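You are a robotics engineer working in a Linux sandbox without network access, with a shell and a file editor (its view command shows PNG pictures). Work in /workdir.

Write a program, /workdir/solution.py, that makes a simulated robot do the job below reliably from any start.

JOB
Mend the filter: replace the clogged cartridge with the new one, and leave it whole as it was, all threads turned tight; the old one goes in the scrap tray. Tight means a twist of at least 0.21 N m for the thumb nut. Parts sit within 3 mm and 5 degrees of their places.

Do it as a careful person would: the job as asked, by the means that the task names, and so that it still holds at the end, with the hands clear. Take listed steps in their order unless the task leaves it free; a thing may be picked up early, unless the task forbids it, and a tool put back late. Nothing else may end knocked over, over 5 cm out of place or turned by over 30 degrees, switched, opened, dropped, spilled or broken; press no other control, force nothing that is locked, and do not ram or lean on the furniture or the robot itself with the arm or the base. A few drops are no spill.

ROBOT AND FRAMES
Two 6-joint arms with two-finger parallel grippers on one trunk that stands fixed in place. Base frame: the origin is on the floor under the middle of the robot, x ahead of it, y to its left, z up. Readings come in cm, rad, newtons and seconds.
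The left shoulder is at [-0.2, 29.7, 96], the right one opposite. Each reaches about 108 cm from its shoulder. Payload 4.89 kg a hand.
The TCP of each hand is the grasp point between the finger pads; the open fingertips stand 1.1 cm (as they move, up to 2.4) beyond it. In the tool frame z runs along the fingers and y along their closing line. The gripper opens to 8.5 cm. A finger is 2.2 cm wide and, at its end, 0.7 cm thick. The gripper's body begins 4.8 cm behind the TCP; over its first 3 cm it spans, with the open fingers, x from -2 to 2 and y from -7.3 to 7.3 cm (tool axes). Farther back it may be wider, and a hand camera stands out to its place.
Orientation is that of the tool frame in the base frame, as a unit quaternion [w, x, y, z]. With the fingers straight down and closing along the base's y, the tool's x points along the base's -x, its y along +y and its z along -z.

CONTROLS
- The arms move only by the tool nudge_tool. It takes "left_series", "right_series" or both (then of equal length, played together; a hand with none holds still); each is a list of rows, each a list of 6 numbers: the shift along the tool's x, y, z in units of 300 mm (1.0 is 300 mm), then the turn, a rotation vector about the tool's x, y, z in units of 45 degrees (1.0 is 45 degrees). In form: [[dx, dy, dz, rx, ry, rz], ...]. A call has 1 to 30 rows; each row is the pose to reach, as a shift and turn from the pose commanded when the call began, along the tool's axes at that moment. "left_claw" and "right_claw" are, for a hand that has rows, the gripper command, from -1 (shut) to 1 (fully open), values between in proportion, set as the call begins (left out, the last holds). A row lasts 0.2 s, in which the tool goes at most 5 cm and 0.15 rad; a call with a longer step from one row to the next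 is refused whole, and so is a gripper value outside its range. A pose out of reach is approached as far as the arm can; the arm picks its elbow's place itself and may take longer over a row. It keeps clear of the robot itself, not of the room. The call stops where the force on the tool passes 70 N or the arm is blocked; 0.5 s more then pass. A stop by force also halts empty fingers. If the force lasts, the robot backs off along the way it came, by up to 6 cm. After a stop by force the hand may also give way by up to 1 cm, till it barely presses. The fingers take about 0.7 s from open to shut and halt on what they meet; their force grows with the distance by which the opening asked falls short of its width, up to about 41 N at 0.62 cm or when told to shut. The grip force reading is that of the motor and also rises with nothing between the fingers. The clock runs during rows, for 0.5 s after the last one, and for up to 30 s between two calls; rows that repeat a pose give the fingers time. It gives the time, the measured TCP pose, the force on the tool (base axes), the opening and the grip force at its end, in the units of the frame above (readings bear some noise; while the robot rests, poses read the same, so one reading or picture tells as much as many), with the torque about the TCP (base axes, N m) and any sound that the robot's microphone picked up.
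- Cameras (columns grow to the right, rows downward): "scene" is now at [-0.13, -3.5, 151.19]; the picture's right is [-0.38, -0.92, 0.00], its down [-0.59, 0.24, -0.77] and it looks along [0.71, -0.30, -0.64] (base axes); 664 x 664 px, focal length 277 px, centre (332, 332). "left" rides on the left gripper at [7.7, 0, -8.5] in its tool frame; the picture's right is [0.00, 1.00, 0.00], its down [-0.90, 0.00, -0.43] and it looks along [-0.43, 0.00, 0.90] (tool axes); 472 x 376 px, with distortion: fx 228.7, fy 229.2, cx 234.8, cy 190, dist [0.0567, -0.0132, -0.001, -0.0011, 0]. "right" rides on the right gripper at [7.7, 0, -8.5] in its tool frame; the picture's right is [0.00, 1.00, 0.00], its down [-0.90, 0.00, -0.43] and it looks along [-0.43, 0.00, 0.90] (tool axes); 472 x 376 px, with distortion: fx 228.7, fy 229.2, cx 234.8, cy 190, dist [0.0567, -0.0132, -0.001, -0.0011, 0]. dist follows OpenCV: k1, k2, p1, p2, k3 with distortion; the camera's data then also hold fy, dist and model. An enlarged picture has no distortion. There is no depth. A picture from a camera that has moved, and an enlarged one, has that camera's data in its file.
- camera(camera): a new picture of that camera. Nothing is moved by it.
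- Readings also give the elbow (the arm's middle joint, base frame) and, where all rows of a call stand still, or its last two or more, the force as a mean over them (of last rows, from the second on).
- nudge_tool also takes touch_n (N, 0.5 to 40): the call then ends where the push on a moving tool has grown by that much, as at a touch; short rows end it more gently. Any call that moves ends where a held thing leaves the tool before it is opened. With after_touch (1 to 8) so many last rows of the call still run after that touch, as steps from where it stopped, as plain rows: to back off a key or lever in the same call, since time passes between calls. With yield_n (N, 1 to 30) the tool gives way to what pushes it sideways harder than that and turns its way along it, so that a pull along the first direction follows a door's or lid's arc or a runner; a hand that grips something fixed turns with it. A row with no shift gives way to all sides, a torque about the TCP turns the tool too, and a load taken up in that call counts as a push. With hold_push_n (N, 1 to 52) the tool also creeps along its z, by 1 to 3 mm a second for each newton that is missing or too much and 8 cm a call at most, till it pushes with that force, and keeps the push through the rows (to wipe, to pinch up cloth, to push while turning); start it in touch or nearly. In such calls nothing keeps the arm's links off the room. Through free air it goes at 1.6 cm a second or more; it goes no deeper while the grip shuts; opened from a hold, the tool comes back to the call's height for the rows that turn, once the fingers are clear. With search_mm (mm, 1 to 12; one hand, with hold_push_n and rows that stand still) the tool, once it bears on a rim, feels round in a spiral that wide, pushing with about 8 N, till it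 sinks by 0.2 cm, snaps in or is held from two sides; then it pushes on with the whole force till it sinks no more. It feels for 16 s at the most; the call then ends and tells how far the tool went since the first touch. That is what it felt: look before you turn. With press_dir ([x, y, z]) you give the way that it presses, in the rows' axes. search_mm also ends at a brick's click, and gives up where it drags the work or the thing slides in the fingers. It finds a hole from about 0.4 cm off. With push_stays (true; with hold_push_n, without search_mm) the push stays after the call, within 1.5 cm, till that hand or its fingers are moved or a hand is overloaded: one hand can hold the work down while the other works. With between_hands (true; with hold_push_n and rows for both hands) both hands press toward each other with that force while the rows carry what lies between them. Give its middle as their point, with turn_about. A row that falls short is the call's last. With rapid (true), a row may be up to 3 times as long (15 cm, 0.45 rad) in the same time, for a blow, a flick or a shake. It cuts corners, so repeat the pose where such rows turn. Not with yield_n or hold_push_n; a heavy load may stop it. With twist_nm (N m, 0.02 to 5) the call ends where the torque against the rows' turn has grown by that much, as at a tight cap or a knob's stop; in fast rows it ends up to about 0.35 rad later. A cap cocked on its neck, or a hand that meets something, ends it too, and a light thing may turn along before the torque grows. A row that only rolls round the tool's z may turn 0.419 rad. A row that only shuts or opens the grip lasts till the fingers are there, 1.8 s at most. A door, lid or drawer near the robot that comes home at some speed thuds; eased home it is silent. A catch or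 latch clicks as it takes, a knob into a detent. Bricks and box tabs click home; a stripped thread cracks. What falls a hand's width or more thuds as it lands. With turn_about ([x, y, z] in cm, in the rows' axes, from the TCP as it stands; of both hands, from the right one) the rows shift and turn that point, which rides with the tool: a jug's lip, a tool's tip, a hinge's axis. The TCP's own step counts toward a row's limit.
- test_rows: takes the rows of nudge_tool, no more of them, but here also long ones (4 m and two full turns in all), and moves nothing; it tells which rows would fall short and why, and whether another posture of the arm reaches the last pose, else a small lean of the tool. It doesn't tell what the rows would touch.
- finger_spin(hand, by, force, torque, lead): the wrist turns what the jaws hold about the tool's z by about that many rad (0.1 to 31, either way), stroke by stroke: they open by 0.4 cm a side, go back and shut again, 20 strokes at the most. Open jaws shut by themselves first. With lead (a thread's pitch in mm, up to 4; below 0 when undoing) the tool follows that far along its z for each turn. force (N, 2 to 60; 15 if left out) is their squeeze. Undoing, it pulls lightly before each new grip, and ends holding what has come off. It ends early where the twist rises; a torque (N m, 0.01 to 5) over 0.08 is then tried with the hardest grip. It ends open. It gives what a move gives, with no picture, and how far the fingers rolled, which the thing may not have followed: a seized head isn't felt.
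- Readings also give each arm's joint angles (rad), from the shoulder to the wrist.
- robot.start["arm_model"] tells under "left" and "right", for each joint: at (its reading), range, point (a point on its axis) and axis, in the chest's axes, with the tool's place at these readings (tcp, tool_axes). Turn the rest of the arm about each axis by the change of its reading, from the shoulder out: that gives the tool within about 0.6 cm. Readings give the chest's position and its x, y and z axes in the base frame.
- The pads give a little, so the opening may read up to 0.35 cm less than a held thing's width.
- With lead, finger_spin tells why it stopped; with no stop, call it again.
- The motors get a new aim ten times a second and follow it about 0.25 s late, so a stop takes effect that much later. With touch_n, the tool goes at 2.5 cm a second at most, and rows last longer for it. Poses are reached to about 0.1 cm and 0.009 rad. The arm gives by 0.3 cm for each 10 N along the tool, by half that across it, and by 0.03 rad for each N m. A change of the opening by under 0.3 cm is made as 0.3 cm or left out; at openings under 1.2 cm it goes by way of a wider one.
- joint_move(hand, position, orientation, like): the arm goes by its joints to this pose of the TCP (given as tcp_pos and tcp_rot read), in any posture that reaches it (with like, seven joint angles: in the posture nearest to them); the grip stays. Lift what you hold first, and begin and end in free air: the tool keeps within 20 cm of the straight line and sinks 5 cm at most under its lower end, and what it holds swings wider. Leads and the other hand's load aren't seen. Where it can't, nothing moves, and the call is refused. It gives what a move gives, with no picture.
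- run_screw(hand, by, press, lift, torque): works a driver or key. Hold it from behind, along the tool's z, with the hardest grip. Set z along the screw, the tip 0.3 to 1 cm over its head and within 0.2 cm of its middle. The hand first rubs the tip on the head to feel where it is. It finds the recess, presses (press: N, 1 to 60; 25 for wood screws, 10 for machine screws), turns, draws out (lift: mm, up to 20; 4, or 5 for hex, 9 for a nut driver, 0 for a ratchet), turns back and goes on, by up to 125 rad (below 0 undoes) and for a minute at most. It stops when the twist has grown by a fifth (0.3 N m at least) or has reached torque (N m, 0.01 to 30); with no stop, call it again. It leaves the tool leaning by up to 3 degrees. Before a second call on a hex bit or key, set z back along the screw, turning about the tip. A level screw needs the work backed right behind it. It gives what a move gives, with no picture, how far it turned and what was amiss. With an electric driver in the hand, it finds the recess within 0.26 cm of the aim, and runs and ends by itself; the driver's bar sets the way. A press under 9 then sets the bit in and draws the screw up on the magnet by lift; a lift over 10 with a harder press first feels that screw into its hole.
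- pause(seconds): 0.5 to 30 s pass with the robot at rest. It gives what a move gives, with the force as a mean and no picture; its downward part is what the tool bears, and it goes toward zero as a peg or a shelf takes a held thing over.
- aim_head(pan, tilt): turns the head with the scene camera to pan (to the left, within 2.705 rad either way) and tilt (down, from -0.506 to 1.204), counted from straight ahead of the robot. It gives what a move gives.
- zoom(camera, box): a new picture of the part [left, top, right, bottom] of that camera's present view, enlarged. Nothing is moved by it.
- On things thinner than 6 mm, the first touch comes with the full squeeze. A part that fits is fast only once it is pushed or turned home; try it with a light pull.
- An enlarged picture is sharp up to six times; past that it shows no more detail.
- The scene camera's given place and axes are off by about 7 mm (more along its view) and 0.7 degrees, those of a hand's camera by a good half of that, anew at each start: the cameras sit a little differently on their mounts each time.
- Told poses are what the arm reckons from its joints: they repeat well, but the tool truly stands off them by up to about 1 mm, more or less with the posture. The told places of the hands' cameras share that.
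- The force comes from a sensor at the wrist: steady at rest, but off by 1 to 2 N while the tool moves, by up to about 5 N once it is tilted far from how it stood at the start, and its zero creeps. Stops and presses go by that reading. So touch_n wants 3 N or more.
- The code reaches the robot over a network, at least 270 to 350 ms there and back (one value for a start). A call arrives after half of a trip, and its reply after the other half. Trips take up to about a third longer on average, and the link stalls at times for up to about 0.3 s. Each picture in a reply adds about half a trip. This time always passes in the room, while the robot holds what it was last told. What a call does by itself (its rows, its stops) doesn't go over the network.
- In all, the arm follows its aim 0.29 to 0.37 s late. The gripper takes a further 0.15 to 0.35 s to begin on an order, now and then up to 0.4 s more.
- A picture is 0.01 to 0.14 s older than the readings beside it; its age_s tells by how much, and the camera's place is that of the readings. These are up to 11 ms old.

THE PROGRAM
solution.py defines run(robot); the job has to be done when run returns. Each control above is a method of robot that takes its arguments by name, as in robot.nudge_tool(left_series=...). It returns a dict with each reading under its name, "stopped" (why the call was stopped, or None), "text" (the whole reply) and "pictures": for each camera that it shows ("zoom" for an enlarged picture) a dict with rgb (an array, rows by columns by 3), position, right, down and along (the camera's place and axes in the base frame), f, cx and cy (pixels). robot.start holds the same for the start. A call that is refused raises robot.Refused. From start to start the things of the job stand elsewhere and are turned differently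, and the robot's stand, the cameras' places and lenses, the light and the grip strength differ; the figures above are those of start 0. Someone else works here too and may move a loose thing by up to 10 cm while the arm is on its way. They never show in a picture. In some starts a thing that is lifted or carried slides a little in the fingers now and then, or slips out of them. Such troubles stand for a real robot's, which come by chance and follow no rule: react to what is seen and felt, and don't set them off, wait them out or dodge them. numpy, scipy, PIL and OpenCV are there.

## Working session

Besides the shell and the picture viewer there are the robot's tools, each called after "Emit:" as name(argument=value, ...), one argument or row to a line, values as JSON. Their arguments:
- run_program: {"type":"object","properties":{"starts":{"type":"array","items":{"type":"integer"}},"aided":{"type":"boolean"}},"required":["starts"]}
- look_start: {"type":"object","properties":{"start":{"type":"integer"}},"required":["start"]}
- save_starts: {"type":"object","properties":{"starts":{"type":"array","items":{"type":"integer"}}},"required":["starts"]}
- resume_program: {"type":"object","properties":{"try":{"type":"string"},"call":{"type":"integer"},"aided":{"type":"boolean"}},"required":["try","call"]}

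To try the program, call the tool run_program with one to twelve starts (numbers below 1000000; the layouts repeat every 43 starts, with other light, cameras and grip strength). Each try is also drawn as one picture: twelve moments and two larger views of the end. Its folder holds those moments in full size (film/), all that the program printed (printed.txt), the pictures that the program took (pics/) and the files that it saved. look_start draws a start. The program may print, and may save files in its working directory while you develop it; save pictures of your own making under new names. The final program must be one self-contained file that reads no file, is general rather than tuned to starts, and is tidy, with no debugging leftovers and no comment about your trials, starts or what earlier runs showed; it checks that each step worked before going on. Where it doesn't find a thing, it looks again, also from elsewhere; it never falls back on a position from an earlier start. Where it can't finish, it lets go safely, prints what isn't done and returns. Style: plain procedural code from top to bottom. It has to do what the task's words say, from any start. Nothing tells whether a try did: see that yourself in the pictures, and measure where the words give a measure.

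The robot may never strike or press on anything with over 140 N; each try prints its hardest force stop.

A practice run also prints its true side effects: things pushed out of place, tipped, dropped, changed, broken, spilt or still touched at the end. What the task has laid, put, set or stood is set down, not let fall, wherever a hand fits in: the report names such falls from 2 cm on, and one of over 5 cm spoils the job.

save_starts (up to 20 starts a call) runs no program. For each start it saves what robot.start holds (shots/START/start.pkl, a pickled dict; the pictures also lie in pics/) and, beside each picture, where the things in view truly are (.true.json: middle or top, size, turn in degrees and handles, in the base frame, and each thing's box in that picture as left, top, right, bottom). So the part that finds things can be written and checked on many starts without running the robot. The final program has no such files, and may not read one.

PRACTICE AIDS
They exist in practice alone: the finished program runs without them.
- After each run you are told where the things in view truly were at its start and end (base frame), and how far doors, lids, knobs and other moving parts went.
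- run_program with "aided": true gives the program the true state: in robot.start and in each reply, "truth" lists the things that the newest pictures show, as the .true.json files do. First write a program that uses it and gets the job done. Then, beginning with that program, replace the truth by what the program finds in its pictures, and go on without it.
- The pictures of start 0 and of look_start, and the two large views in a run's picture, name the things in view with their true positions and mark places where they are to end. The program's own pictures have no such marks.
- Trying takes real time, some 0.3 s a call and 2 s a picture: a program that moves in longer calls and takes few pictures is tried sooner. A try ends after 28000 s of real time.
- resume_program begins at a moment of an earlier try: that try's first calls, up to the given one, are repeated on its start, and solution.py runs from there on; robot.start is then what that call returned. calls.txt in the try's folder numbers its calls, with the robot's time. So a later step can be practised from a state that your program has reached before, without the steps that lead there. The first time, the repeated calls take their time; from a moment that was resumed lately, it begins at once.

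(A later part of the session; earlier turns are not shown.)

```bash
cd /workdir; cat > summ.py <<'E'
import pickle,json,glob,os
for s in sorted(int(x) for x in os.listdir('shots')):
    d=pickle.load(open(f'shots/{s}/start.pkl','rb'))
    T={}
    for c in ('scene','left','right'):
        try:
            for t in json.load(open(f'shots/{s}/pics/000_{c}.true.json'))['things']:
                if 'centre' in t: T[t['name']]=t
        except Exception as e: pass
    print(s,'L',d['left_tcp_pos'],'R',d['right_tcp_pos'],'chest',d['chest position'],d['head pan, tilt'])
    print('    ',' | '.join(f"{n} {t['centre']} {t['size']} {t['yaw']:.0f}" for n,t in T.items()))
E
python3 summ.py
```

```text
0 L [56.01, 1.59, 105.49] R [53.98, -55.55, 111.09] chest [0.02, 0.0, 95.99] [-0.393, 0.689]
     filter base [79.9, -26.8, 81.7] [13.0, 10.0, 15.3] -105 | new cartridge [78.1, -55.9, 78.5] [4.8, 4.8, 6.6] 3 | seal ring [79.9, -26.8, 85.3] [3.8, 3.8, 1.4] -105 | filter bowl [79.9, -26.8, 83.0] [6.4, 6.4, 10.1] -105 | thumb nut [79.9, -26.8, 89.0] [3.2, 3.2, 1.8] -105 | clogged cartridge [79.9, -26.8, 81.3] [4.8, 4.8, 6.6] -105 | cartridge board [73.9, -57.4, 75.0] [10.0, 10.0, 2.0] -91 | scrap tray [85.3, 4.5, 75.7] [13.0, 11.0, 3.5] -110
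1 L [60.95, 8.84, 105.45] R [54.7, -37.32, 106.59] chest [-0.03, -0.01, 95.98] [-0.154, 0.663]
     filter base [81.9, -18.5, 81.7] [13.0, 10.0, 15.3] -96 | new cartridge [79.6, -51.1, 78.5] [4.8, 4.8, 6.6] 127 | seal ring [81.9, -18.5, 85.3] [3.8, 3.8, 1.4] -96 | filter bowl [81.9, -18.5, 83.0] [6.4, 6.4, 10.1] -96 | thumb nut [81.9, -18.5, 89.0] [3.2, 3.2, 1.8] -96 | clogged cartridge [81.9, -18.5, 81.3] [4.8, 4.8, 6.6] -96 | scrap tray [87.1, 14.1, 75.7] [13.0, 11.0, 3.5] -100 | cartridge board [83.6, -48.0, 75.0] [10.0, 10.0, 2.0] -88
2 L [47.2, 4.05, 110.74] R [55.19, -49.05, 110.79] chest [0.02, -0.0, 95.99] [-0.216, 0.614]
     filter base [84.0, -30.3, 81.7] [13.0, 10.0, 15.3] -104 | new cartridge [82.5, -63.8, 76.3] [4.8, 4.8, 6.6] 20 | filter bowl [84.0, -30.3, 83.0] [6.4, 6.4, 10.1] -104 | thumb nut [84.0, -30.3, 89.0] [3.2, 3.2, 1.8] -104 | clogged cartridge [84.0, -30.3, 81.3] [4.8, 4.8, 6.6] -104
3 L [46.6, 8.86, 114.94] R [52.2, -36.63, 115.29] chest [-0.01, -0.01, 96.02] [-0.024, 0.67]
     filter base [85.7, -26.2, 81.7] [13.0, 10.0, 15.3] -94 | new cartridge [86.7, -52.4, 77.8] [4.8, 4.8, 6.6] 111 | filter bowl [85.7, -26.2, 83.0] [6.4, 6.4, 10.1] -94 | thumb nut [85.7, -26.2, 89.0] [3.2, 3.2, 1.8] -94 | clogged cartridge [85.7, -26.2, 81.3] [4.8, 4.8, 6.6] -94
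4 L [54.91, 11.0, 108.73] R [48.4, -28.15, 112.9] chest [-0.02, 0.01, 96.0] [-0.103, 0.618]
     filter base [83.4, -18.2, 81.7] [13.0, 10.0, 15.3] -102 | new cartridge [83.1, -48.1, 78.5] [4.8, 4.8, 6.6] -111 | filter bowl [83.4, -18.2, 83.0] [6.4, 6.4, 10.1] -102 | thumb nut [83.4, -18.2, 89.0] [3.2, 3.2, 1.8] -102 | clogged cartridge [83.4, -18.2, 81.3] [4.8, 4.8, 6.6] -102 | scrap tray [81.4, 11.1, 75.7] [13.0, 11.0, 3.5] -88
5 L [53.68, 16.22, 109.86] R [48.69, -36.62, 109.15] chest [-0.01, -0.0, 95.98] [-0.03, 0.826]
     filter base [82.6, -16.4, 81.7] [13.0, 10.0, 15.3] -126 | new cartridge [82.4, -44.4, 78.5] [4.8, 4.8, 6.6] -107 | seal ring [82.6, -16.4, 85.3] [3.8, 3.8, 1.4] -126 | filter bowl [82.6, -16.4, 83.0] [6.4, 6.4, 10.1] -126 | thumb nut [82.6, -16.4, 89.0] [3.2, 3.2, 1.8] -126 | clogged cartridge [82.6, -16.4, 81.3] [4.8, 4.8, 6.6] -126
6 L [47.11, 5.62, 112.69] R [47.85, -29.17, 112.85] chest [0.0, 0.01, 96.0] [-0.23, 0.798]
     filter base [71.8, -13.3, 81.7] [13.0, 10.0, 15.3] -57 | new cartridge [79.6, -52.8, 76.3] [4.8, 4.8, 6.6] -92 | filter bowl [71.8, -13.3, 83.0] [6.4, 6.4, 10.1] -57 | thumb nut [71.8, -13.3, 89.0] [3.2, 3.2, 1.8] -57 | clogged cartridge [71.8, -13.3, 81.3] [4.8, 4.8, 6.6] -57
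7 L [54.89, 11.27, 105.72] R [59.06, -37.61, 107.23] chest [-0.02, 0.0, 95.98] [-0.201, 0.649]
     filter base [86.5, -15.7, 81.7] [13.0, 10.0, 15.3] -72 | new cartridge [79.0, -50.8, 76.3] [4.8, 4.8, 6.6] -95 | filter bowl [86.5, -15.7, 83.0] [6.4, 6.4, 10.1] -72 | thumb nut [86.5, -15.7, 89.0] [3.2, 3.2, 1.8] -72 | clogged cartridge [86.5, -15.7, 81.3] [4.8, 4.8, 6.6] -72
8 L [47.29, 3.64, 111.88] R [45.66, -44.96, 115.99] chest [0.01, 0.01, 96.01] [-0.127, 0.805]
     filter base [77.9, -27.3, 81.7] [13.0, 10.0, 15.3] -142 | new cartridge [68.1, -44.0, 76.3] [4.8, 4.8, 6.6] 109 | seal ring [77.9, -27.3, 85.3] [3.8, 3.8, 1.4] -142 | filter bowl [77.9, -27.3, 83.0] [6.4, 6.4, 10.1] -142 | thumb nut [77.9, -27.3, 89.0] [3.2, 3.2, 1.8] -142 | clogged cartridge [77.9, -27.3, 81.3] [4.8, 4.8, 6.6] -142
9 L [55.14, 9.78, 108.81] R [45.39, -38.95, 109.8] chest [0.01, -0.01, 96.0] [-0.126, 0.567]
     filter base [77.1, -17.7, 81.7] [13.0, 10.0, 15.3] -63 | new cartridge [87.7, -42.4, 76.3] [4.8, 4.8, 6.6] -26 | seal ring [77.1, -17.7, 85.3] [3.8, 3.8, 1.4] -63 | filter bowl [77.1, -17.7, 83.0] [6.4, 6.4, 10.1] -63 | thumb nut [77.1, -17.7, 89.0] [3.2, 3.2, 1.8] -63 | clogged cartridge [77.1, -17.7, 81.3] [4.8, 4.8, 6.6] -63 | scrap tray [83.5, 14.5, 75.7] [13.0, 11.0, 3.5] -82
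10 L [55.68, 5.91, 106.68] R [51.29, -38.92, 111.0] chest [0.02, 0.02, 96.0] [-0.068, 0.824]
     filter base [83.1, -18.2, 81.7] [13.0, 10.0, 15.3] -124 | new cartridge [84.3, -49.2, 78.5] [4.8, 4.8, 6.6] 57 | filter bowl [83.1, -18.2, 83.0] [6.4, 6.4, 10.1] -124 | thumb nut [83.1, -18.2, 89.0] [3.2, 3.2, 1.8] -124 | clogged cartridge [83.1, -18.2, 81.3] [4.8, 4.8, 6.6] -124 | scrap tray [83.2, 16.0, 75.7] [13.0, 11.0, 3.5] -92
11 L [55.32, 8.77, 110.98] R [50.38, -36.44, 110.68] chest [0.0, 0.0, 95.99] [-0.157, 0.642]
     filter base [77.6, -26.5, 81.7] [13.0, 10.0, 15.3] -99 | new cartridge [79.2, -46.8, 76.3] [4.8, 4.8, 6.6] 173 | seal ring [77.6, -26.5, 85.3] [3.8, 3.8, 1.4] -99 | filter bowl [77.6, -26.5, 83.0] [6.4, 6.4, 10.1] -99 | thumb nut [77.6, -26.5, 89.0] [3.2, 3.2, 1.8] -99 | clogged cartridge [77.6, -26.5, 81.3] [4.8, 4.8, 6.6] -99
12 L [55.12, 10.25, 109.41] R [63.51, -38.57, 111.42] chest [-0.01, -0.01, 96.01] [-0.154, 0.606]
     filter base [82.6, -12.4, 81.7] [13.0, 10.0, 15.3] -132 | new cartridge [84.9, -48.6, 78.5] [4.8, 4.8, 6.6] -70 | filter bowl [82.6, -12.4, 83.0] [6.4, 6.4, 10.1] -132 | thumb nut [82.6, -12.4, 89.0] [3.2, 3.2, 1.8] -132 | clogged cartridge [82.6, -12.4, 81.3] [4.8, 4.8, 6.6] -132 | cartridge board [82.3, -45.5, 75.0] [10.0, 10.0, 2.0] -88
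13 L [47.41, 1.23, 110.18] R [46.11, -47.92, 115.77] chest [-0.0, -0.01, 95.99] [-0.089, 0.864]
     filter base [83.7, -28.1, 81.7] [13.0, 10.0, 15.3] -80 | new cartridge [86.3, -50.0, 77.8] [4.8, 4.8, 6.6] 30 | filter bowl [83.7, -28.1, 83.0] [6.4, 6.4, 10.1] -80 | thumb nut [83.7, -28.1, 89.0] [3.2, 3.2, 1.8] -80 | clogged cartridge [83.7, -28.1, 81.3] [4.8, 4.8, 6.6] -80
14 L [47.06, 6.18, 115.88] R [62.41, -40.24, 115.3] chest [0.01, -0.01, 95.99] [-0.227, 0.689]
     filter base [81.9, -20.9, 81.7] [13.0, 10.0, 15.3] -66 | new cartridge [74.9, -55.6, 76.3] [4.8, 4.8, 6.6] -49 | filter bowl [81.9, -20.9, 83.0] [6.4, 6.4, 10.1] -66 | thumb nut [81.9, -20.9, 89.0] [3.2, 3.2, 1.8] -66 | clogged cartridge [81.9, -20.9, 81.3] [4.8, 4.8, 6.6] -66
15 L [47.12, 5.5, 113.37] R [49.96, -40.86, 114.99] chest [-0.0, 0.02, 96.01] [-0.197, 0.74]
     filter base [72.6, -14.8, 81.7] [13.0, 10.0, 15.3] -52 | new cartridge [66.9, -59.4, 76.3] [4.8, 4.8, 6.6] -7 | filter bowl [72.6, -14.8, 83.0] [6.4, 6.4, 10.1] -52 | thumb nut [72.6, -14.8, 89.0] [3.2, 3.2, 1.8] -52 | clogged cartridge [72.6, -14.8, 81.3] [4.8, 4.8, 6.6] -52
16 L [54.8, 11.51, 114.07] R [46.05, -32.0, 116.06] chest [-0.0, -0.0, 95.97] [-0.138, 0.778]
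     filter base [82.4, -18.1, 81.7] [13.0, 10.0, 15.3] -85 | new cartridge [84.4, -36.4, 76.3] [4.8, 4.8, 6.6] -180 | filter bowl [82.4, -18.1, 83.0] [6.4, 6.4, 10.1] -85 | thumb nut [82.4, -18.1, 89.0] [3.2, 3.2, 1.8] -85 | clogged cartridge [82.4, -18.1, 81.3] [4.8, 4.8, 6.6] -85
17 L [55.91, 4.25, 105.99] R [66.79, -45.46, 110.39] chest [-0.01, -0.01, 96.01] [-0.105, 0.894]
     filter base [83.6, -19.9, 81.7] [13.0, 10.0, 15.3] -115 | new cartridge [84.2, -56.0, 77.8] [4.8, 4.8, 6.6] 106 | filter bowl [83.6, -19.9, 83.0] [6.4, 6.4, 10.1] -115 | thumb nut [83.6, -19.9, 89.0] [3.2, 3.2, 1.8] -115 | clogged cartridge [83.6, -19.9, 81.3] [4.8, 4.8, 6.6] -115 | cartridge board [84.1, -48.0, 75.0] [10.0, 10.0, 2.0] -103 | scrap tray [82.2, 9.0, 75.7] [13.0, 11.0, 3.5] -99
18 L [53.62, 16.19, 113.51] R [61.29, -30.68, 105.53] chest [0.01, 0.01, 96.0] [-0.134, 0.709]
     filter base [82.8, -9.5, 81.7] [13.0, 10.0, 15.3] -124 | new cartridge [86.7, -46.4, 78.5] [4.8, 4.8, 6.6] 33 | filter bowl [82.8, -9.5, 83.0] [6.4, 6.4, 10.1] -124 | thumb nut [82.8, -9.5, 89.0] [3.2, 3.2, 1.8] -124 | clogged cartridge [82.8, -9.5, 81.3] [4.8, 4.8, 6.6] -124 | cartridge board [82.0, -43.6, 75.0] [10.0, 10.0, 2.0] -91
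19 L [55.28, 8.86, 109.96] R [49.15, -36.18, 112.62] chest [-0.01, -0.0, 96.0] [-0.333, 0.784]
     filter base [84.4, -28.5, 81.7] [13.0, 10.0, 15.3] -83 | new cartridge [75.8, -55.3, 76.3] [4.8, 4.8, 6.6] -115 | seal ring [84.4, -28.5, 85.3] [3.8, 3.8, 1.4] -83 | filter bowl [84.4, -28.5, 83.0] [6.4, 6.4, 10.1] -83 | thumb nut [84.4, -28.5, 89.0] [3.2, 3.2, 1.8] -83 | clogged cartridge [84.4, -28.5, 81.3] [4.8, 4.8, 6.6] -83
20 L [55.36, 8.52, 110.93] R [50.44, -53.18, 114.08] chest [0.01, 0.01, 95.99] [-0.255, 0.801]
     filter base [82.1, -28.9, 81.7] [13.0, 10.0, 15.3] -88 | new cartridge [84.0, -57.5, 78.5] [4.8, 4.8, 6.6] 103 | seal ring [82.1, -28.9, 85.3] [3.8, 3.8, 1.4] -88 | filter bowl [82.1, -28.9, 83.0] [6.4, 6.4, 10.1] -88 | thumb nut [82.1, -28.9, 89.0] [3.2, 3.2, 1.8] -88 | clogged cartridge [82.1, -28.9, 81.3] [4.8, 4.8, 6.6] -88
21 L [46.97, 6.57, 113.85] R [63.51, -48.7, 107.41] chest [-0.0, 0.0, 95.99] [-0.161, 0.796]
     filter base [76.8, -20.8, 81.7] [13.0, 10.0, 15.3] -62 | new cartridge [81.6, -52.2, 78.5] [4.8, 4.8, 6.6] 41 | seal ring [76.8, -20.8, 85.3] [3.8, 3.8, 1.4] -62 | filter bowl [76.8, -20.8, 83.0] [6.4, 6.4, 10.1] -62 | thumb nut [76.8, -20.8, 89.0] [3.2, 3.2, 1.8] -62 | clogged cartridge [76.8, -20.8, 81.3] [4.8, 4.8, 6.6] -62 | cartridge board [79.2, -56.3, 75.0] [10.0, 10.0, 2.0] -107
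22 L [46.99, 6.55, 112.06] R [62.77, -50.76, 111.0] chest [-0.0, 0.0, 96.02] [-0.195, 0.742]
     filter base [77.6, -22.8, 81.7] [13.0, 10.0, 15.3] -147 | new cartridge [73.8, -40.7, 77.8] [4.8, 4.8, 6.6] 49 | filter bowl [77.6, -22.8, 83.0] [6.4, 6.4, 10.1] -147 | thumb nut [77.6, -22.8, 89.0] [3.2, 3.2, 1.8] -147 | clogged cartridge [77.6, -22.8, 81.3] [4.8, 4.8, 6.6] -147 | cartridge board [78.8, -49.2, 75.0] [10.0, 10.0, 2.0] -105
23 L [61.0, 11.05, 105.99] R [56.81, -35.84, 110.95] chest [0.01, 0.01, 96.01] [-0.143, 0.618]
     filter base [82.4, -11.9, 81.7] [13.0, 10.0, 15.3] -118 | new cartridge [77.6, -36.4, 76.3] [4.8, 4.8, 6.6] 175 | filter bowl [82.4, -11.9, 83.0] [6.4, 6.4, 10.1] -118 | thumb nut [82.4, -11.9, 89.0] [3.2, 3.2, 1.8] -118 | clogged cartridge [82.4, -11.9, 81.3] [4.8, 4.8, 6.6] -118 | scrap tray [79.0, 16.4, 75.7] [13.0, 11.0, 3.5] -84 | cartridge board [79.4, -47.9, 75.0] [10.0, 10.0, 2.0] -90
24 L [46.85, 7.75, 115.53] R [52.44, -43.06, 109.83] chest [-0.01, 0.0, 96.01] [-0.258, 0.719]
     filter base [82.7, -26.9, 81.7] [13.0, 10.0, 15.3] -40 | new cartridge [93.6, -55.9, 76.4] [4.8, 4.8, 6.6] 82 | seal ring [82.7, -26.9, 85.3] [3.8, 3.8, 1.4] -40 | filter bowl [82.7, -26.9, 83.0] [6.4, 6.4, 10.1] -40 | thumb nut [82.7, -26.9, 89.0] [3.2, 3.2, 1.8] -40 | clogged cartridge [82.7, -26.9, 81.3] [4.8, 4.8, 6.6] -40
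25 L [55.85, 5.1, 108.58] R [56.68, -55.71, 115.85] chest [-0.02, -0.01, 96.0] [-0.183, 0.567]
     filter base [88.2, -34.3, 81.7] [13.0, 10.0, 15.3] -39 | new cartridge [83.8, -57.5, 77.8] [4.8, 4.8, 6.6] 141 | seal ring [88.2, -34.3, 85.3] [3.8, 3.8, 1.4] -39 | filter bowl [88.2, -34.3, 83.0] [6.4, 6.4, 10.1] -39 | thumb nut [88.2, -34.3, 89.0] [3.2, 3.2, 1.8] -39 | clogged cartridge [88.2, -34.3, 81.3] [4.8, 4.8, 6.6] -39
26 L [47.12, 5.33, 114.57] R [50.88, -41.44, 108.62] chest [-0.01, 0.02, 96.01] [-0.187, 0.859]
     filter base [82.7, -23.7, 81.7] [13.0, 10.0, 15.3] -76 | new cartridge [78.3, -54.8, 76.3] [4.8, 4.8, 6.6] -35 | seal ring [82.7, -23.7, 85.3] [3.8, 3.8, 1.4] -76 | filter bowl [82.7, -23.7, 83.0] [6.4, 6.4, 10.1] -76 | thumb nut [82.7, -23.7, 89.0] [3.2, 3.2, 1.8] -76 | clogged cartridge [82.7, -23.7, 81.3] [4.8, 4.8, 6.6] -76
27 L [46.44, 9.52, 115.16] R [64.12, -48.79, 107.61] chest [0.01, 0.01, 96.02] [-0.215, 0.728]
     filter base [78.7, -15.1, 81.7] [13.0, 10.0, 15.3] -97 | new cartridge [81.5, -46.9, 78.5] [4.8, 4.8, 6.6] -126 | seal ring [78.7, -15.1, 85.3] [3.8, 3.8, 1.4] -97 | filter bowl [78.7, -15.1, 83.0] [6.4, 6.4, 10.1] -97 | thumb nut [78.7, -15.1, 89.0] [3.2, 3.2, 1.8] -97 | clogged cartridge [78.7, -15.1, 81.3] [4.8, 4.8, 6.6] -97 | cartridge board [79.5, -42.7, 75.0] [10.0, 10.0, 2.0] -80
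28 L [55.52, 7.24, 107.51] R [58.83, -38.22, 113.19] chest [0.0, 0.02, 96.0] [-0.218, 0.693]
     filter base [82.8, -18.9, 81.7] [13.0, 10.0, 15.3] -52 | new cartridge [74.3, -51.3, 76.3] [4.8, 4.8, 6.6] 128 | filter bowl [82.8, -18.9, 83.0] [6.4, 6.4, 10.1] -52 | thumb nut [82.8, -18.9, 89.0] [3.2, 3.2, 1.8] -52 | clogged cartridge [82.8, -18.9, 81.3] [4.8, 4.8, 6.6] -52
29 L [56.02, -1.53, 106.16] R [50.76, -53.04, 116.17] chest [-0.01, 0.0, 96.0] [-0.344, 0.719]
     filter base [78.1, -39.8, 81.7] [13.0, 10.0, 15.3] -50 | new cartridge [74.4, -64.3, 78.5] [4.8, 4.8, 6.6] 83 | seal ring [78.1, -39.8, 85.3] [3.8, 3.8, 1.4] -50 | filter bowl [78.1, -39.8, 83.0] [6.4, 6.4, 10.1] -50 | thumb nut [78.1, -39.8, 89.0] [3.2, 3.2, 1.8] -50 | clogged cartridge [78.1, -39.8, 81.3] [4.8, 4.8, 6.6] -50 | scrap tray [80.1, -3.9, 75.7] [13.0, 11.0, 3.5] -105
30 L [47.3, 3.29, 111.33] R [53.59, -40.91, 109.9] chest [-0.0, 0.01, 95.99] [-0.154, 0.625]
     filter base [86.3, -25.5, 81.7] [13.0, 10.0, 15.3] -99 | new cartridge [91.6, -54.1, 78.5] [4.8, 4.8, 6.6] -37 | seal ring [86.3, -25.5, 85.3] [3.8, 3.8, 1.4] -99 | filter bowl [86.3, -25.5, 83.0] [6.4, 6.4, 10.1] -99 | thumb nut [86.3, -25.5, 89.0] [3.2, 3.2, 1.8] -99 | clogged cartridge [86.3, -25.5, 81.3] [4.8, 4.8, 6.6] -99
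31 L [55.56, 7.17, 109.12] R [48.72, -44.12, 106.62] chest [0.0, 0.01, 96.0] [-0.141, 0.599]
     filter base [90.2, -31.4, 81.7] [13.0, 10.0, 15.3] -68 | new cartridge [88.1, -46.4, 78.5] [4.8, 4.8, 6.6] -152 | seal ring [90.2, -31.4, 85.3] [3.8, 3.8, 1.4] -68 | filter bowl [90.2, -31.4, 83.0] [6.4, 6.4, 10.1] -68 | thumb nut [90.2, -31.4, 89.0] [3.2, 3.2, 1.8] -68 | clogged cartridge [90.2, -31.4, 81.3] [4.8, 4.8, 6.6] -68
32 L [47.02, 6.05, 114.46] R [54.52, -55.52, 105.65] chest [-0.01, -0.0, 95.99] [-0.227, 0.688]
     filter base [82.2, -27.6, 81.7] [13.0, 10.0, 15.3] -53 | new cartridge [90.4, -53.3, 76.3] [4.8, 4.8, 6.6] -75 | seal ring [82.2, -27.6, 85.3] [3.8, 3.8, 1.4] -53 | filter bowl [82.2, -27.6, 83.0] [6.4, 6.4, 10.1] -53 | thumb nut [82.2, -27.6, 89.0] [3.2, 3.2, 1.8] -53 | clogged cartridge [82.2, -27.6, 81.3] [4.8, 4.8, 6.6] -53 | cartridge board [82.4, -59.3, 75.0] [10.0, 10.0, 2.0] -66
33 L [47.31, 3.62, 112.23] R [61.6, -47.06, 116.14] chest [-0.0, -0.02, 96.0] [-0.187, 0.682]
     filter base [87.8, -25.4, 81.7] [13.0, 10.0, 15.3] -112 | new cartridge [85.3, -58.2, 78.5] [4.8, 4.8, 6.6] -102 | filter bowl [87.8, -25.4, 83.0] [6.4, 6.4, 10.1] -112 | thumb nut [87.8, -25.4, 89.0] [3.2, 3.2, 1.8] -112 | clogged cartridge [87.8, -25.4, 81.3] [4.8, 4.8, 6.6] -112
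34 L [54.63, 12.6, 108.0] R [63.24, -43.64, 113.87] chest [0.02, -0.01, 96.01] [-0.066, 0.855]
     filter base [83.5, -18.3, 81.7] [13.0, 10.0, 15.3] -55 | new cartridge [79.1, -41.0, 76.3] [4.8, 4.8, 6.6] -105 | seal ring [83.5, -18.3, 85.3] [3.8, 3.8, 1.4] -55 | filter bowl [83.5, -18.3, 83.0] [6.4, 6.4, 10.1] -55 | thumb nut [83.5, -18.3, 89.0] [3.2, 3.2, 1.8] -55 | clogged cartridge [83.5, -18.3, 81.3] [4.8, 4.8, 6.6] -55 | scrap tray [83.8, 12.7, 75.7] [13.0, 11.0, 3.5] -85
35 L [54.33, 13.73, 105.44] R [49.33, -26.69, 115.84] chest [-0.01, 0.02, 96.02] [-0.175, 0.874]
     filter base [81.4, -13.3, 81.7] [13.0, 10.0, 15.3] -115 | new cartridge [87.2, -51.9, 78.5] [4.8, 4.8, 6.6] -17 | filter bowl [81.4, -13.3, 83.0] [6.4, 6.4, 10.1] -115 | thumb nut [81.4, -13.3, 89.0] [3.2, 3.2, 1.8] -115 | clogged cartridge [81.4, -13.3, 81.3] [4.8, 4.8, 6.6] -115
36 L [46.84, 7.16, 113.23] R [56.57, -39.47, 107.38] chest [0.01, 0.01, 95.99] [-0.138, 0.791]
     filter base [85.9, -24.1, 81.7] [13.0, 10.0, 15.3] -120 | new cartridge [77.2, -51.0, 76.3] [4.8, 4.8, 6.6] -83 | seal ring [85.9, -24.1, 85.3] [3.8, 3.8, 1.4] -120 | filter bowl [85.9, -24.1, 83.0] [6.4, 6.4, 10.1] -120 | thumb nut [85.9, -24.1, 89.0] [3.2, 3.2, 1.8] -120 | clogged cartridge [85.9, -24.1, 81.3] [4.8, 4.8, 6.6] -120
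37 L [54.96, 10.98, 110.78] R [55.51, -46.74, 106.58] chest [-0.0, 0.01, 95.99] [-0.236, 0.716]
     filter base [80.3, -24.3, 81.7] [13.0, 10.0, 15.3] -108 | new cartridge [82.3, -54.8, 78.5] [4.8, 4.8, 6.6] -42 | seal ring [80.3, -24.3, 85.3] [3.8, 3.8, 1.4] -108 | filter bowl [80.3, -24.3, 83.0] [6.4, 6.4, 10.1] -108 | thumb nut [80.3, -24.3, 89.0] [3.2, 3.2, 1.8] -108 | clogged cartridge [80.3, -24.3, 81.3] [4.8, 4.8, 6.6] -108 | cartridge board [79.1, -57.1, 75.0] [10.0, 10.0, 2.0] -119 | scrap tray [79.9, 5.8, 75.7] [13.0, 11.0, 3.5] -80
38 L [53.06, 18.08, 111.42] R [57.85, -43.66, 112.03] chest [0.01, -0.01, 96.01] [-0.255, 0.691]
     filter base [81.7, -10.1, 81.7] [13.0, 10.0, 15.3] -64 | new cartridge [85.2, -49.4, 78.5] [4.8, 4.8, 6.6] -22 | seal ring [81.7, -10.1, 85.3] [3.8, 3.8, 1.4] -64 | filter bowl [81.7, -10.1, 83.0] [6.4, 6.4, 10.1] -64 | thumb nut [81.7, -10.1, 89.0] [3.2, 3.2, 1.8] -64 | clogged cartridge [81.7, -10.1, 81.3] [4.8, 4.8, 6.6] -64 | cartridge board [80.9, -52.0, 75.0] [10.0, 10.0, 2.0] -97
39 L [47.43, -1.3, 115.09] R [50.95, -44.29, 108.56] chest [0.02, -0.02, 95.99] [-0.255, 0.675]
     filter base [90.4, -39.0, 81.7] [13.0, 10.0, 15.3] -91 | new cartridge [79.8, -57.3, 76.3] [4.8, 4.8, 6.6] 105 | seal ring [90.4, -39.0, 85.3] [3.8, 3.8, 1.4] -91 | filter bowl [90.4, -39.0, 83.0] [6.4, 6.4, 10.1] -91 | thumb nut [90.4, -39.0, 89.0] [3.2, 3.2, 1.8] -91 | clogged cartridge [90.4, -39.0, 81.3] [4.8, 4.8, 6.6] -91
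40 L [47.26, 3.69, 112.3] R [51.41, -31.13, 106.23] chest [-0.01, -0.0, 96.0] [-0.12, 0.681]
     filter base [87.5, -21.0, 81.7] [13.0, 10.0, 15.3] -124 | new cartridge [80.2, -54.5, 77.8] [4.8, 4.8, 6.6] -30 | seal ring [87.5, -21.0, 85.3] [3.8, 3.8, 1.4] -124 | filter bowl [87.5, -21.0, 83.0] [6.4, 6.4, 10.1] -124 | thumb nut [87.5, -21.0, 89.0] [3.2, 3.2, 1.8] -124 | clogged cartridge [87.5, -21.0, 81.3] [4.8, 4.8, 6.6] -124
41 L [55.56, 7.15, 109.98] R [54.2, -44.15, 112.94] chest [-0.01, -0.0, 96.0] [-0.241, 0.744]
     filter base [82.3, -31.2, 81.7] [13.0, 10.0, 15.3] -55 | new cartridge [81.2, -57.3, 76.3] [4.8, 4.8, 6.6] -26 | seal ring [82.3, -31.2, 85.3] [3.8, 3.8, 1.4] -55 | filter bowl [82.3, -31.2, 83.0] [6.4, 6.4, 10.1] -55 | thumb nut [82.3, -31.2, 89.0] [3.2, 3.2, 1.8] -55 | clogged cartridge [82.3, -31.2, 81.3] [4.8, 4.8, 6.6] -55 | scrap tray [81.1, 4.8, 75.7] [13.0, 11.0, 3.5] -84
42 L [55.92, 3.17, 106.92] R [57.03, -47.6, 109.59] chest [0.02, 0.0, 95.98] [-0.197, 0.84]
     filter base [81.5, -24.5, 81.7] [13.0, 10.0, 15.3] -112 | new cartridge [88.8, -36.4, 76.4] [4.8, 4.8, 6.6] 3 | seal ring [81.5, -24.5, 85.3] [3.8, 3.8, 1.4] -112 | filter bowl [81.5, -24.5, 83.0] [6.4, 6.4, 10.1] -112 | thumb nut [81.5, -24.5, 89.0] [3.2, 3.2, 1.8] -112 | clogged cartridge [81.5, -24.5, 81.3] [4.8, 4.8, 6.6] -112 | cartridge board [82.0, -48.1, 75.0] [10.0, 10.0, 2.0] -79
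43 L [55.36, 8.74, 111.01] R [51.62, -54.41, 115.46] chest [-0.01, -0.01, 95.99] [-0.14, 0.515]
     filter base [79.9, -26.8, 81.7] [13.0, 10.0, 15.3] -105 | new cartridge [78.1, -55.9, 78.5] [4.8, 4.8, 6.6] 3 | seal ring [79.9, -26.8, 85.3] [3.8, 3.8, 1.4] -105 | filter bowl [79.9, -26.8, 83.0] [6.4, 6.4, 10.1] -105 | thumb nut [79.9, -26.8, 89.0] [3.2, 3.2, 1.8] -105 | clogged cartridge [79.9, -26.8, 81.3] [4.8, 4.8, 6.6] -105
44 L [55.8, 5.22, 108.87] R [61.32, -51.49, 107.29] chest [0.01, -0.0, 95.99] [-0.201, 0.705]
     filter base [81.9, -18.5, 81.7] [13.0, 10.0, 15.3] -96 | new cartridge [79.6, -51.1, 78.5] [4.8, 4.8, 6.6] 127 | seal ring [81.9, -18.5, 85.3] [3.8, 3.8, 1.4] -96 | filter bowl [81.9, -18.5, 83.0] [6.4, 6.4, 10.1] -96 | thumb nut [81.9, -18.5, 89.0] [3.2, 3.2, 1.8] -96 | clogged cartridge [81.9, -18.5, 81.3] [4.8, 4.8, 6.6] -96 | cartridge board [83.6, -48.0, 75.0] [10.0, 10.0, 2.0] -88
45 L [47.38, 2.56, 115.35] R [53.89, -52.02, 107.78] chest [-0.01, -0.0, 95.98] [-0.267, 0.517]
     filter base [84.0, -30.3, 81.7] [13.0, 10.0, 15.3] -104 | new cartridge [82.5, -63.8, 76.3] [4.8, 4.8, 6.6] 20 | filter bowl [84.0, -30.3, 83.0] [6.4, 6.4, 10.1] -104 | thumb nut [84.0, -30.3, 89.0] [3.2, 3.2, 1.8] -104 | clogged cartridge [84.0, -30.3, 81.3] [4.8, 4.8, 6.6] -104 | cartridge board [82.1, -53.4, 75.0] [10.0, 10.0, 2.0] -79
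86 L [55.84, 5.05, 109.03] R [59.94, -51.34, 115.06] chest [-0.0, -0.01, 96.0] [-0.209, 0.721]
     filter base [79.9, -26.8, 81.7] [13.0, 10.0, 15.3] -105 | new cartridge [78.1, -55.9, 78.5] [4.8, 4.8, 6.6] 3 | seal ring [79.9, -26.8, 85.3] [3.8, 3.8, 1.4] -105 | filter bowl [79.9, -26.8, 83.0] [6.4, 6.4, 10.1] -105 | thumb nut [79.9, -26.8, 89.0] [3.2, 3.2, 1.8] -105 | clogged cartridge [79.9, -26.8, 81.3] [4.8, 4.8, 6.6] -105 | cartridge board [73.9, -57.4, 75.0] [10.0, 10.0, 2.0] -91
87 L [54.03, 14.81, 113.54] R [59.84, -44.44, 113.88] chest [-0.02, -0.01, 96.02] [-0.225, 0.791]
     filter base [81.9, -18.5, 81.7] [13.0, 10.0, 15.3] -96 | new cartridge [79.6, -51.1, 78.5] [4.8, 4.8, 6.6] 127 | seal ring [81.9, -18.5, 85.3] [3.8, 3.8, 1.4] -96 | filter bowl [81.9, -18.5, 83.0] [6.4, 6.4, 10.1] -96 | thumb nut [81.9, -18.5, 89.0] [3.2, 3.2, 1.8] -96 | clogged cartridge [81.9, -18.5, 81.3] [4.8, 4.8, 6.6] -96
```

```bash
cd /workdir; mkdir -p v; cat > mont.py <<'E'
import pickle,json,os,sys,numpy as np,cv2
def proj(p,X):
    d=np.array(X)-p['position']; z=d@p['along']
    return int(p['cx']+p['f']*(d@p['right'])/z), int(p['cy']+p['f']*(d@p['down'])/z)
ims=[]
for s in map(int,sys.argv[2:]):
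    d=pickle.load(open(f'shots/{s}/start.pkl','rb'))
    p=d['pictures']['scene']
    u,v=proj(p,[82,-25,80])
    im=p['rgb'][max(v-80,0):v+70,max(u-150,0):u+150]
    im=cv2.resize(im,(600,300),interpolation=cv2.INTER_CUBIC)
    cv2.putText(im,str(s),(5,20),0,0.7,(255,255,0),2)
    ims.append(im)
while len(ims)%3: ims.append(ims[0]*0)
M=np.vstack([np.hstack(ims[i:i+3]) for i in range(0,len(ims),3)])
cv2.imwrite(sys.argv[1],M[...,::-1])
E
python3 mont.py v/m1.png 0 1 2 3 4 5 6 7 8 9 10 11; python3 - <<'E'
import json
for s in (2,3,13,24,42,22,17):
  for c in ('scene','left','right'):
    for t in json.load(open(f'/workdir/shots/{s}/pics/000_{c}.true.json'))['things']:
        if t['name'] in('new cartridge',) and c=='scene': print(s,c,t)
E
```

```text
2 scene {'name': 'new cartridge', 'centre': [82.5, -63.8, 76.3], 'size': [4.8, 4.8, 6.6], 'yaw': 20.0, 'tilt': 90, 'foot_top_z': [73.4, 79.3], 'box': [423, 343, 442, 358]}
3 scene {'name': 'new cartridge', 'centre': [86.7, -52.4, 77.8], 'size': [4.8, 4.8, 6.6], 'yaw': 111.0, 'tilt': 15, 'foot_top_z': [73.8, 81.7], 'box': [451, 334, 470, 355]}
13 scene {'name': 'new cartridge', 'centre': [86.3, -50.0, 77.8], 'size': [4.8, 4.8, 6.6], 'yaw': 30.0, 'tilt': 16, 'foot_top_z': [73.7, 81.9], 'box': [427, 264, 440, 285]}
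24 scene {'name': 'new cartridge', 'centre': [93.6, -55.9, 76.4], 'size': [4.8, 4.8, 6.6], 'yaw': 82.0, 'tilt': 90, 'foot_top_z': [73.1, 79.7], 'box': [385, 298, 399, 315]}
42 scene {'name': 'new cartridge', 'centre': [88.8, -36.4, 76.4], 'size': [4.8, 4.8, 6.6], 'yaw': 3.0, 'tilt': 90, 'foot_top_z': [73.7, 79.1], 'box': [369, 263, 392, 279]}
22 scene {'name': 'new cartridge', 'centre': [73.8, -40.7, 77.8], 'size': [4.8, 4.8, 6.6], 'yaw': 49.0, 'tilt': 17, 'foot_top_z': [73.8, 81.8], 'box': [390, 318, 405, 340]}
17 scene {'name': 'new cartridge', 'centre': [84.2, -56.0, 77.8], 'size': [4.8, 4.8, 6.6], 'yaw': 106.0, 'tilt': 16, 'foot_top_z': [73.8, 81.9], 'box': [438, 261, 458, 282]}
```

View /workdir/v/m1.png

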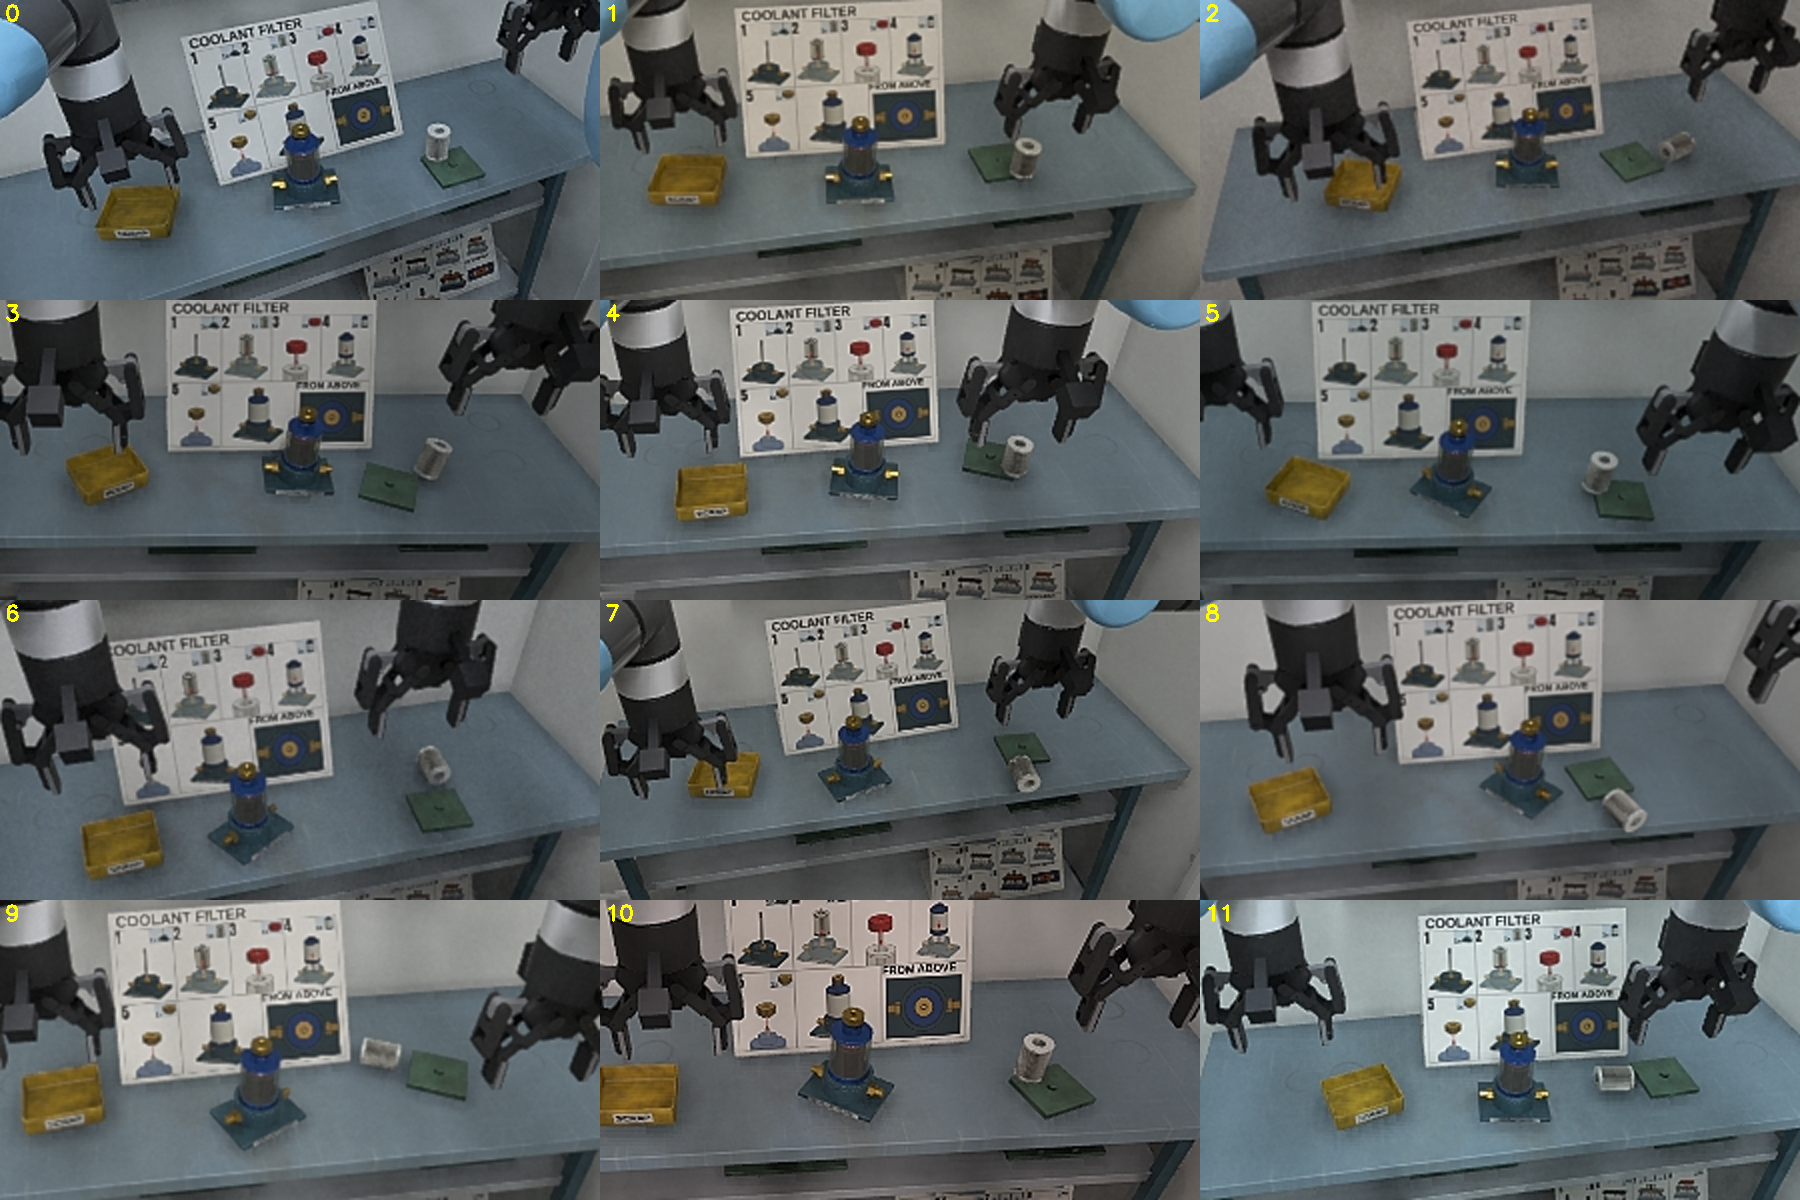

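```bash
cd /workdir; cat > solution.py <<'E'
import numpy as np
from scipy.spatial.transform import Rotation as Rot

def pose(r, h):
    q = r[h+'_tcp_rot']
    return np.array(r[h+'_tcp_pos'], float), Rot.from_quat([q[1], q[2], q[3], q[0]]).as_matrix()

def proj(p, X):
    d = np.array(X) - p['position']; z = d @ p['along']
    return p['cx'] + p['f'] * (d @ p['right']) / z, p['cy'] + p['f'] * (d @ p['down']) / z

def go(robot, r, h, P, R, **kw):
    p0, R0 = pose(r, h)
    d = R0.T @ (np.array(P) - p0); w = Rot.from_matrix(R0.T @ R).as_rotvec()
    n = int(max(np.linalg.norm(d) / 4.0, np.linalg.norm(w) / 0.12)) + 1
    rows = [list(d * k / n / 30) + list(w * k / n / (np.pi / 4)) for k in range(1, n + 1)]
    rows.append(rows[-1])
    r = robot.nudge_tool(**{h + '_series': rows}, **kw)
    print(r['text'])
    return r

def run(robot):
    r = robot.start
    T = {t['name']: t for t in r['truth'] if 'centre' in t}
    F = np.array(T['filter base']['centre']); C = np.array(T['new cartridge']['centre'])
    p = r['pictures']['scene']
    for X, w in ((F + [15, 0, 5], 55), (F, 28), (C, 28)):
        u, v = proj(p, X)
        z = robot.zoom(camera='scene', box=[int(u - w), int(v - w), int(u + w), int(v + w)])
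        print(z['text']); print({k: (v.shape if k == 'rgb' else v) for k, v in z['pictures']['zoom'].items()})
    D = np.diag([-1., 1, -1])
    r = go(robot, r, 'right', [C[0], C[1], 92], D)
    print(r['pictures'].keys())
    r = robot.camera(camera='right')
    z = robot.zoom(camera='right', box=[136, 100, 336, 300])
    print(z['text']); print({k: (v.shape if k == 'rgb' else v) for k, v in z['pictures']['zoom'].items()})
    r = go(robot, r, 'right', [C[0], C[1], 100], D)
    r = go(robot, r, 'right', [F[0], F[1], 98], D)
    r = robot.camera(camera='right')
    z = robot.zoom(camera='right', box=[136, 100, 336, 300])
    Rt = Rot.from_euler('y', -45, degrees=True).as_matrix() @ D
    r = go(robot, r, 'right', [F[0]-10, F[1], 92], Rt)
    r = robot.camera(camera='right')
    z = robot.zoom(camera='right', box=[136, 60, 336, 260])
E
```

```text
(no output)
```

Emit:
run_program(
  starts=[0],
  aided=true,
)

```text
start 0: the program crashed; ended at 5 s after 6 calls; force stops 0; side effects: none; picture: runs/004_start0/film.png
truly, at the start (base frame, cm): filter base middle [79.9, -26.8, 81.7], turned -105.0 degrees; new cartridge middle [78.1, -55.9, 78.5], turned 3.0 degrees; seal ring middle [79.9, -26.8, 85.3], turned -105.0 degrees; filter bowl middle [79.9, -26.8, 83.0], turned -105.0 degrees; thumb nut middle [79.9, -26.8, 89.0], turned -105.0 degrees; clogged cartridge middle [79.9, -26.8, 81.3], turned -105.0 degrees; scrap tray top [85.3, 4.5, 74.4], turned -110.0 degrees; cartridge board middle [73.9, -57.4, 75.0], turned -91.0 degrees; scrap tray middle [85.3, 4.5, 75.7], turned -110.0 degrees
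truly, at the end (base frame, cm): filter base middle [79.9, -26.8, 81.7], turned -105.0 degrees; new cartridge middle [78.1, -55.9, 78.5], turned 3.0 degrees; seal ring middle [79.9, -26.8, 85.3], turned -105.0 degrees; filter bowl middle [79.9, -26.8, 83.0], turned -105.0 degrees; thumb nut middle [79.9, -26.8, 89.0], turned -105.0 degrees; clogged cartridge middle [79.9, -26.8, 81.3], turned -105.0 degrees; scrap tray top [85.3, 4.5, 74.4], turned -110.0 degrees; cartridge board middle [73.9, -57.4, 75.0], turned -91.0 degrees; coolant filter leaflet middle [97.9, -32.2, 87.3], turned -89.0 degrees; scrap tray middle [85.3, 4.5, 75.7], turned -110.0 degrees
': array([-0.3824, -0.924 ,  0.    ]), 'down': array([-0.5874,  0.2431, -0.7719]), 'along': array([ 0.7132, -0.2952, -0.6357]), 'f': 1670.7, 'cx': 549.3, 'cy': 507.1, 'age_s': 0.039, 'rgb': (664, 664, 3)}
11.86 times; it has an f, cx and cy of its own
{'position': array([-1.3000e-01, -3.5000e+00,  1.5119e+02]), 'right': array([-0.3824, -0.924 ,  0.    ]), 'down': array([-0.5874,  0.2431, -0.7719]), 'along': array([ 0.7132, -0.2952, -0.6357]), 'f': 3281.6, 'cx': 616.6, 'cy': 308.3, 'age_s': 0.053, 'rgb': (664, 664, 3)}
11.86 times; it has an f, cx and cy of its own
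{'position': array([-1.3000e-01, -3.5000e+00,  1.5119e+02]), 'right': array([-0.3824, -0.924 ,  0.    ]), 'down': array([-0.5874,  0.2431, -0.7719]), 'along': array([ 0.7132, -0.2952, -0.6357]), 'f': 3281.6, 'cx': -177.9, 'cy': 415.0, 'age_s': 0.047, 'rgb': (664, 664, 3)}
clock: 4.2
left_tcp_pos: [56.02, 1.59, 105.49]
left_tcp_rot: [0.0, 0.0, 1.0, 0.0]
left_force: [0.4, 0.5, -0.1]
left_wrist_torque: [-0.09, 0.06, 0.01]
left_grip_width: 8.51
left_finger_force: 0.1
left_joint angles: [0.469, 0.34, 0.0, 1.393, 1.733, 1.571, 0.469]
left_elbow: [18.4, 34.91, 136.1]
right_tcp_pos: [78.12, -55.85, 91.92]
right_tcp_rot: [-0.001, 0.001, 1.0, -0.001]
right_force: [-0.1, 0.1, 0.1]
right_wrist_torque: [0.01, -0.02, 0.0]
right_grip_width: 8.51
right_finger_force: 0.0
right_joint angles: [-0.374, 0.644, 0.0, 1.286, 1.93, 1.573, -0.372]
right_elbow: [30.11, -50.59, 130.01]
right joints allow a turn about the tool's z of: [3.316, -2.618]
chest position: [0.02, 0.0, 95.99]
chest axes: [[1.0, 0.0001, 0.0], [-0.0001, 1.0, 0.0], [0.0, 0.0, 1.0]]
head pan, tilt: [-0.393, 0.689]
dict_keys([])
1.90 times; it has an f, cx and cy of its own
{'position': array([ 70.42, -55.88, 100.34]), 'right': array([ 0.0026,  1.    , -0.    ]), 'down': array([ 0.9022, -0.0023,  0.4314]), 'along': array([ 0.4314, -0.0012, -0.9022]), 'f': 435.6, 'cx': 233.4, 'cy': 169.3, 'age_s': 0.032, 'rgb': (376, 472, 3)}
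Traceback (most recent call last):
  File "solution.py", line 37, in run
    r = go(robot, r, 'right', [C[0], C[1], 100], D)
  File "solution.py", line 13, in go
    p0, R0 = pose(r, h)
             ~~~~^^^^^^
  File "solution.py", line 5, in pose
    q = r[h+'_tcp_rot']
        ~^^^^^^^^^^^^^^
KeyError: 'right_tcp_rot'
```

```bash
cd /workdir; sed -i 's/r = robot.camera(/c = robot.camera(/' solution.py; ls -R runs; cat runs/004_start0/calls.txt
```

```text
runs:
004_start0

runs/004_start0:
calls.txt
film
film.png
pics
printed.txt
solution.py

runs/004_start0/film:
00_0s.png
01_0s.png
02_0s.png
03_5s.png
04_5s.png
05_5s.png
06_5s.png
07_5s.png
08_5s.png
09_5s.png
10_5s.png
11_5s.png

runs/004_start0/pics:
000_left.json
000_left.png
000_right.json
000_right.png
000_scene.json
000_scene.png
001_zoom.json
001_zoom.png
002_zoom.json
002_zoom.png
003_zoom.json
003_zoom.png
005_right.json
005_right.png
006_zoom.json
006_zoom.png
1 0.2 s zoom
2 0.8 s zoom
3 1.3 s zoom
4 4.2 s nudge_tool
5 4.6 s camera
6 5.1 s zoom
```

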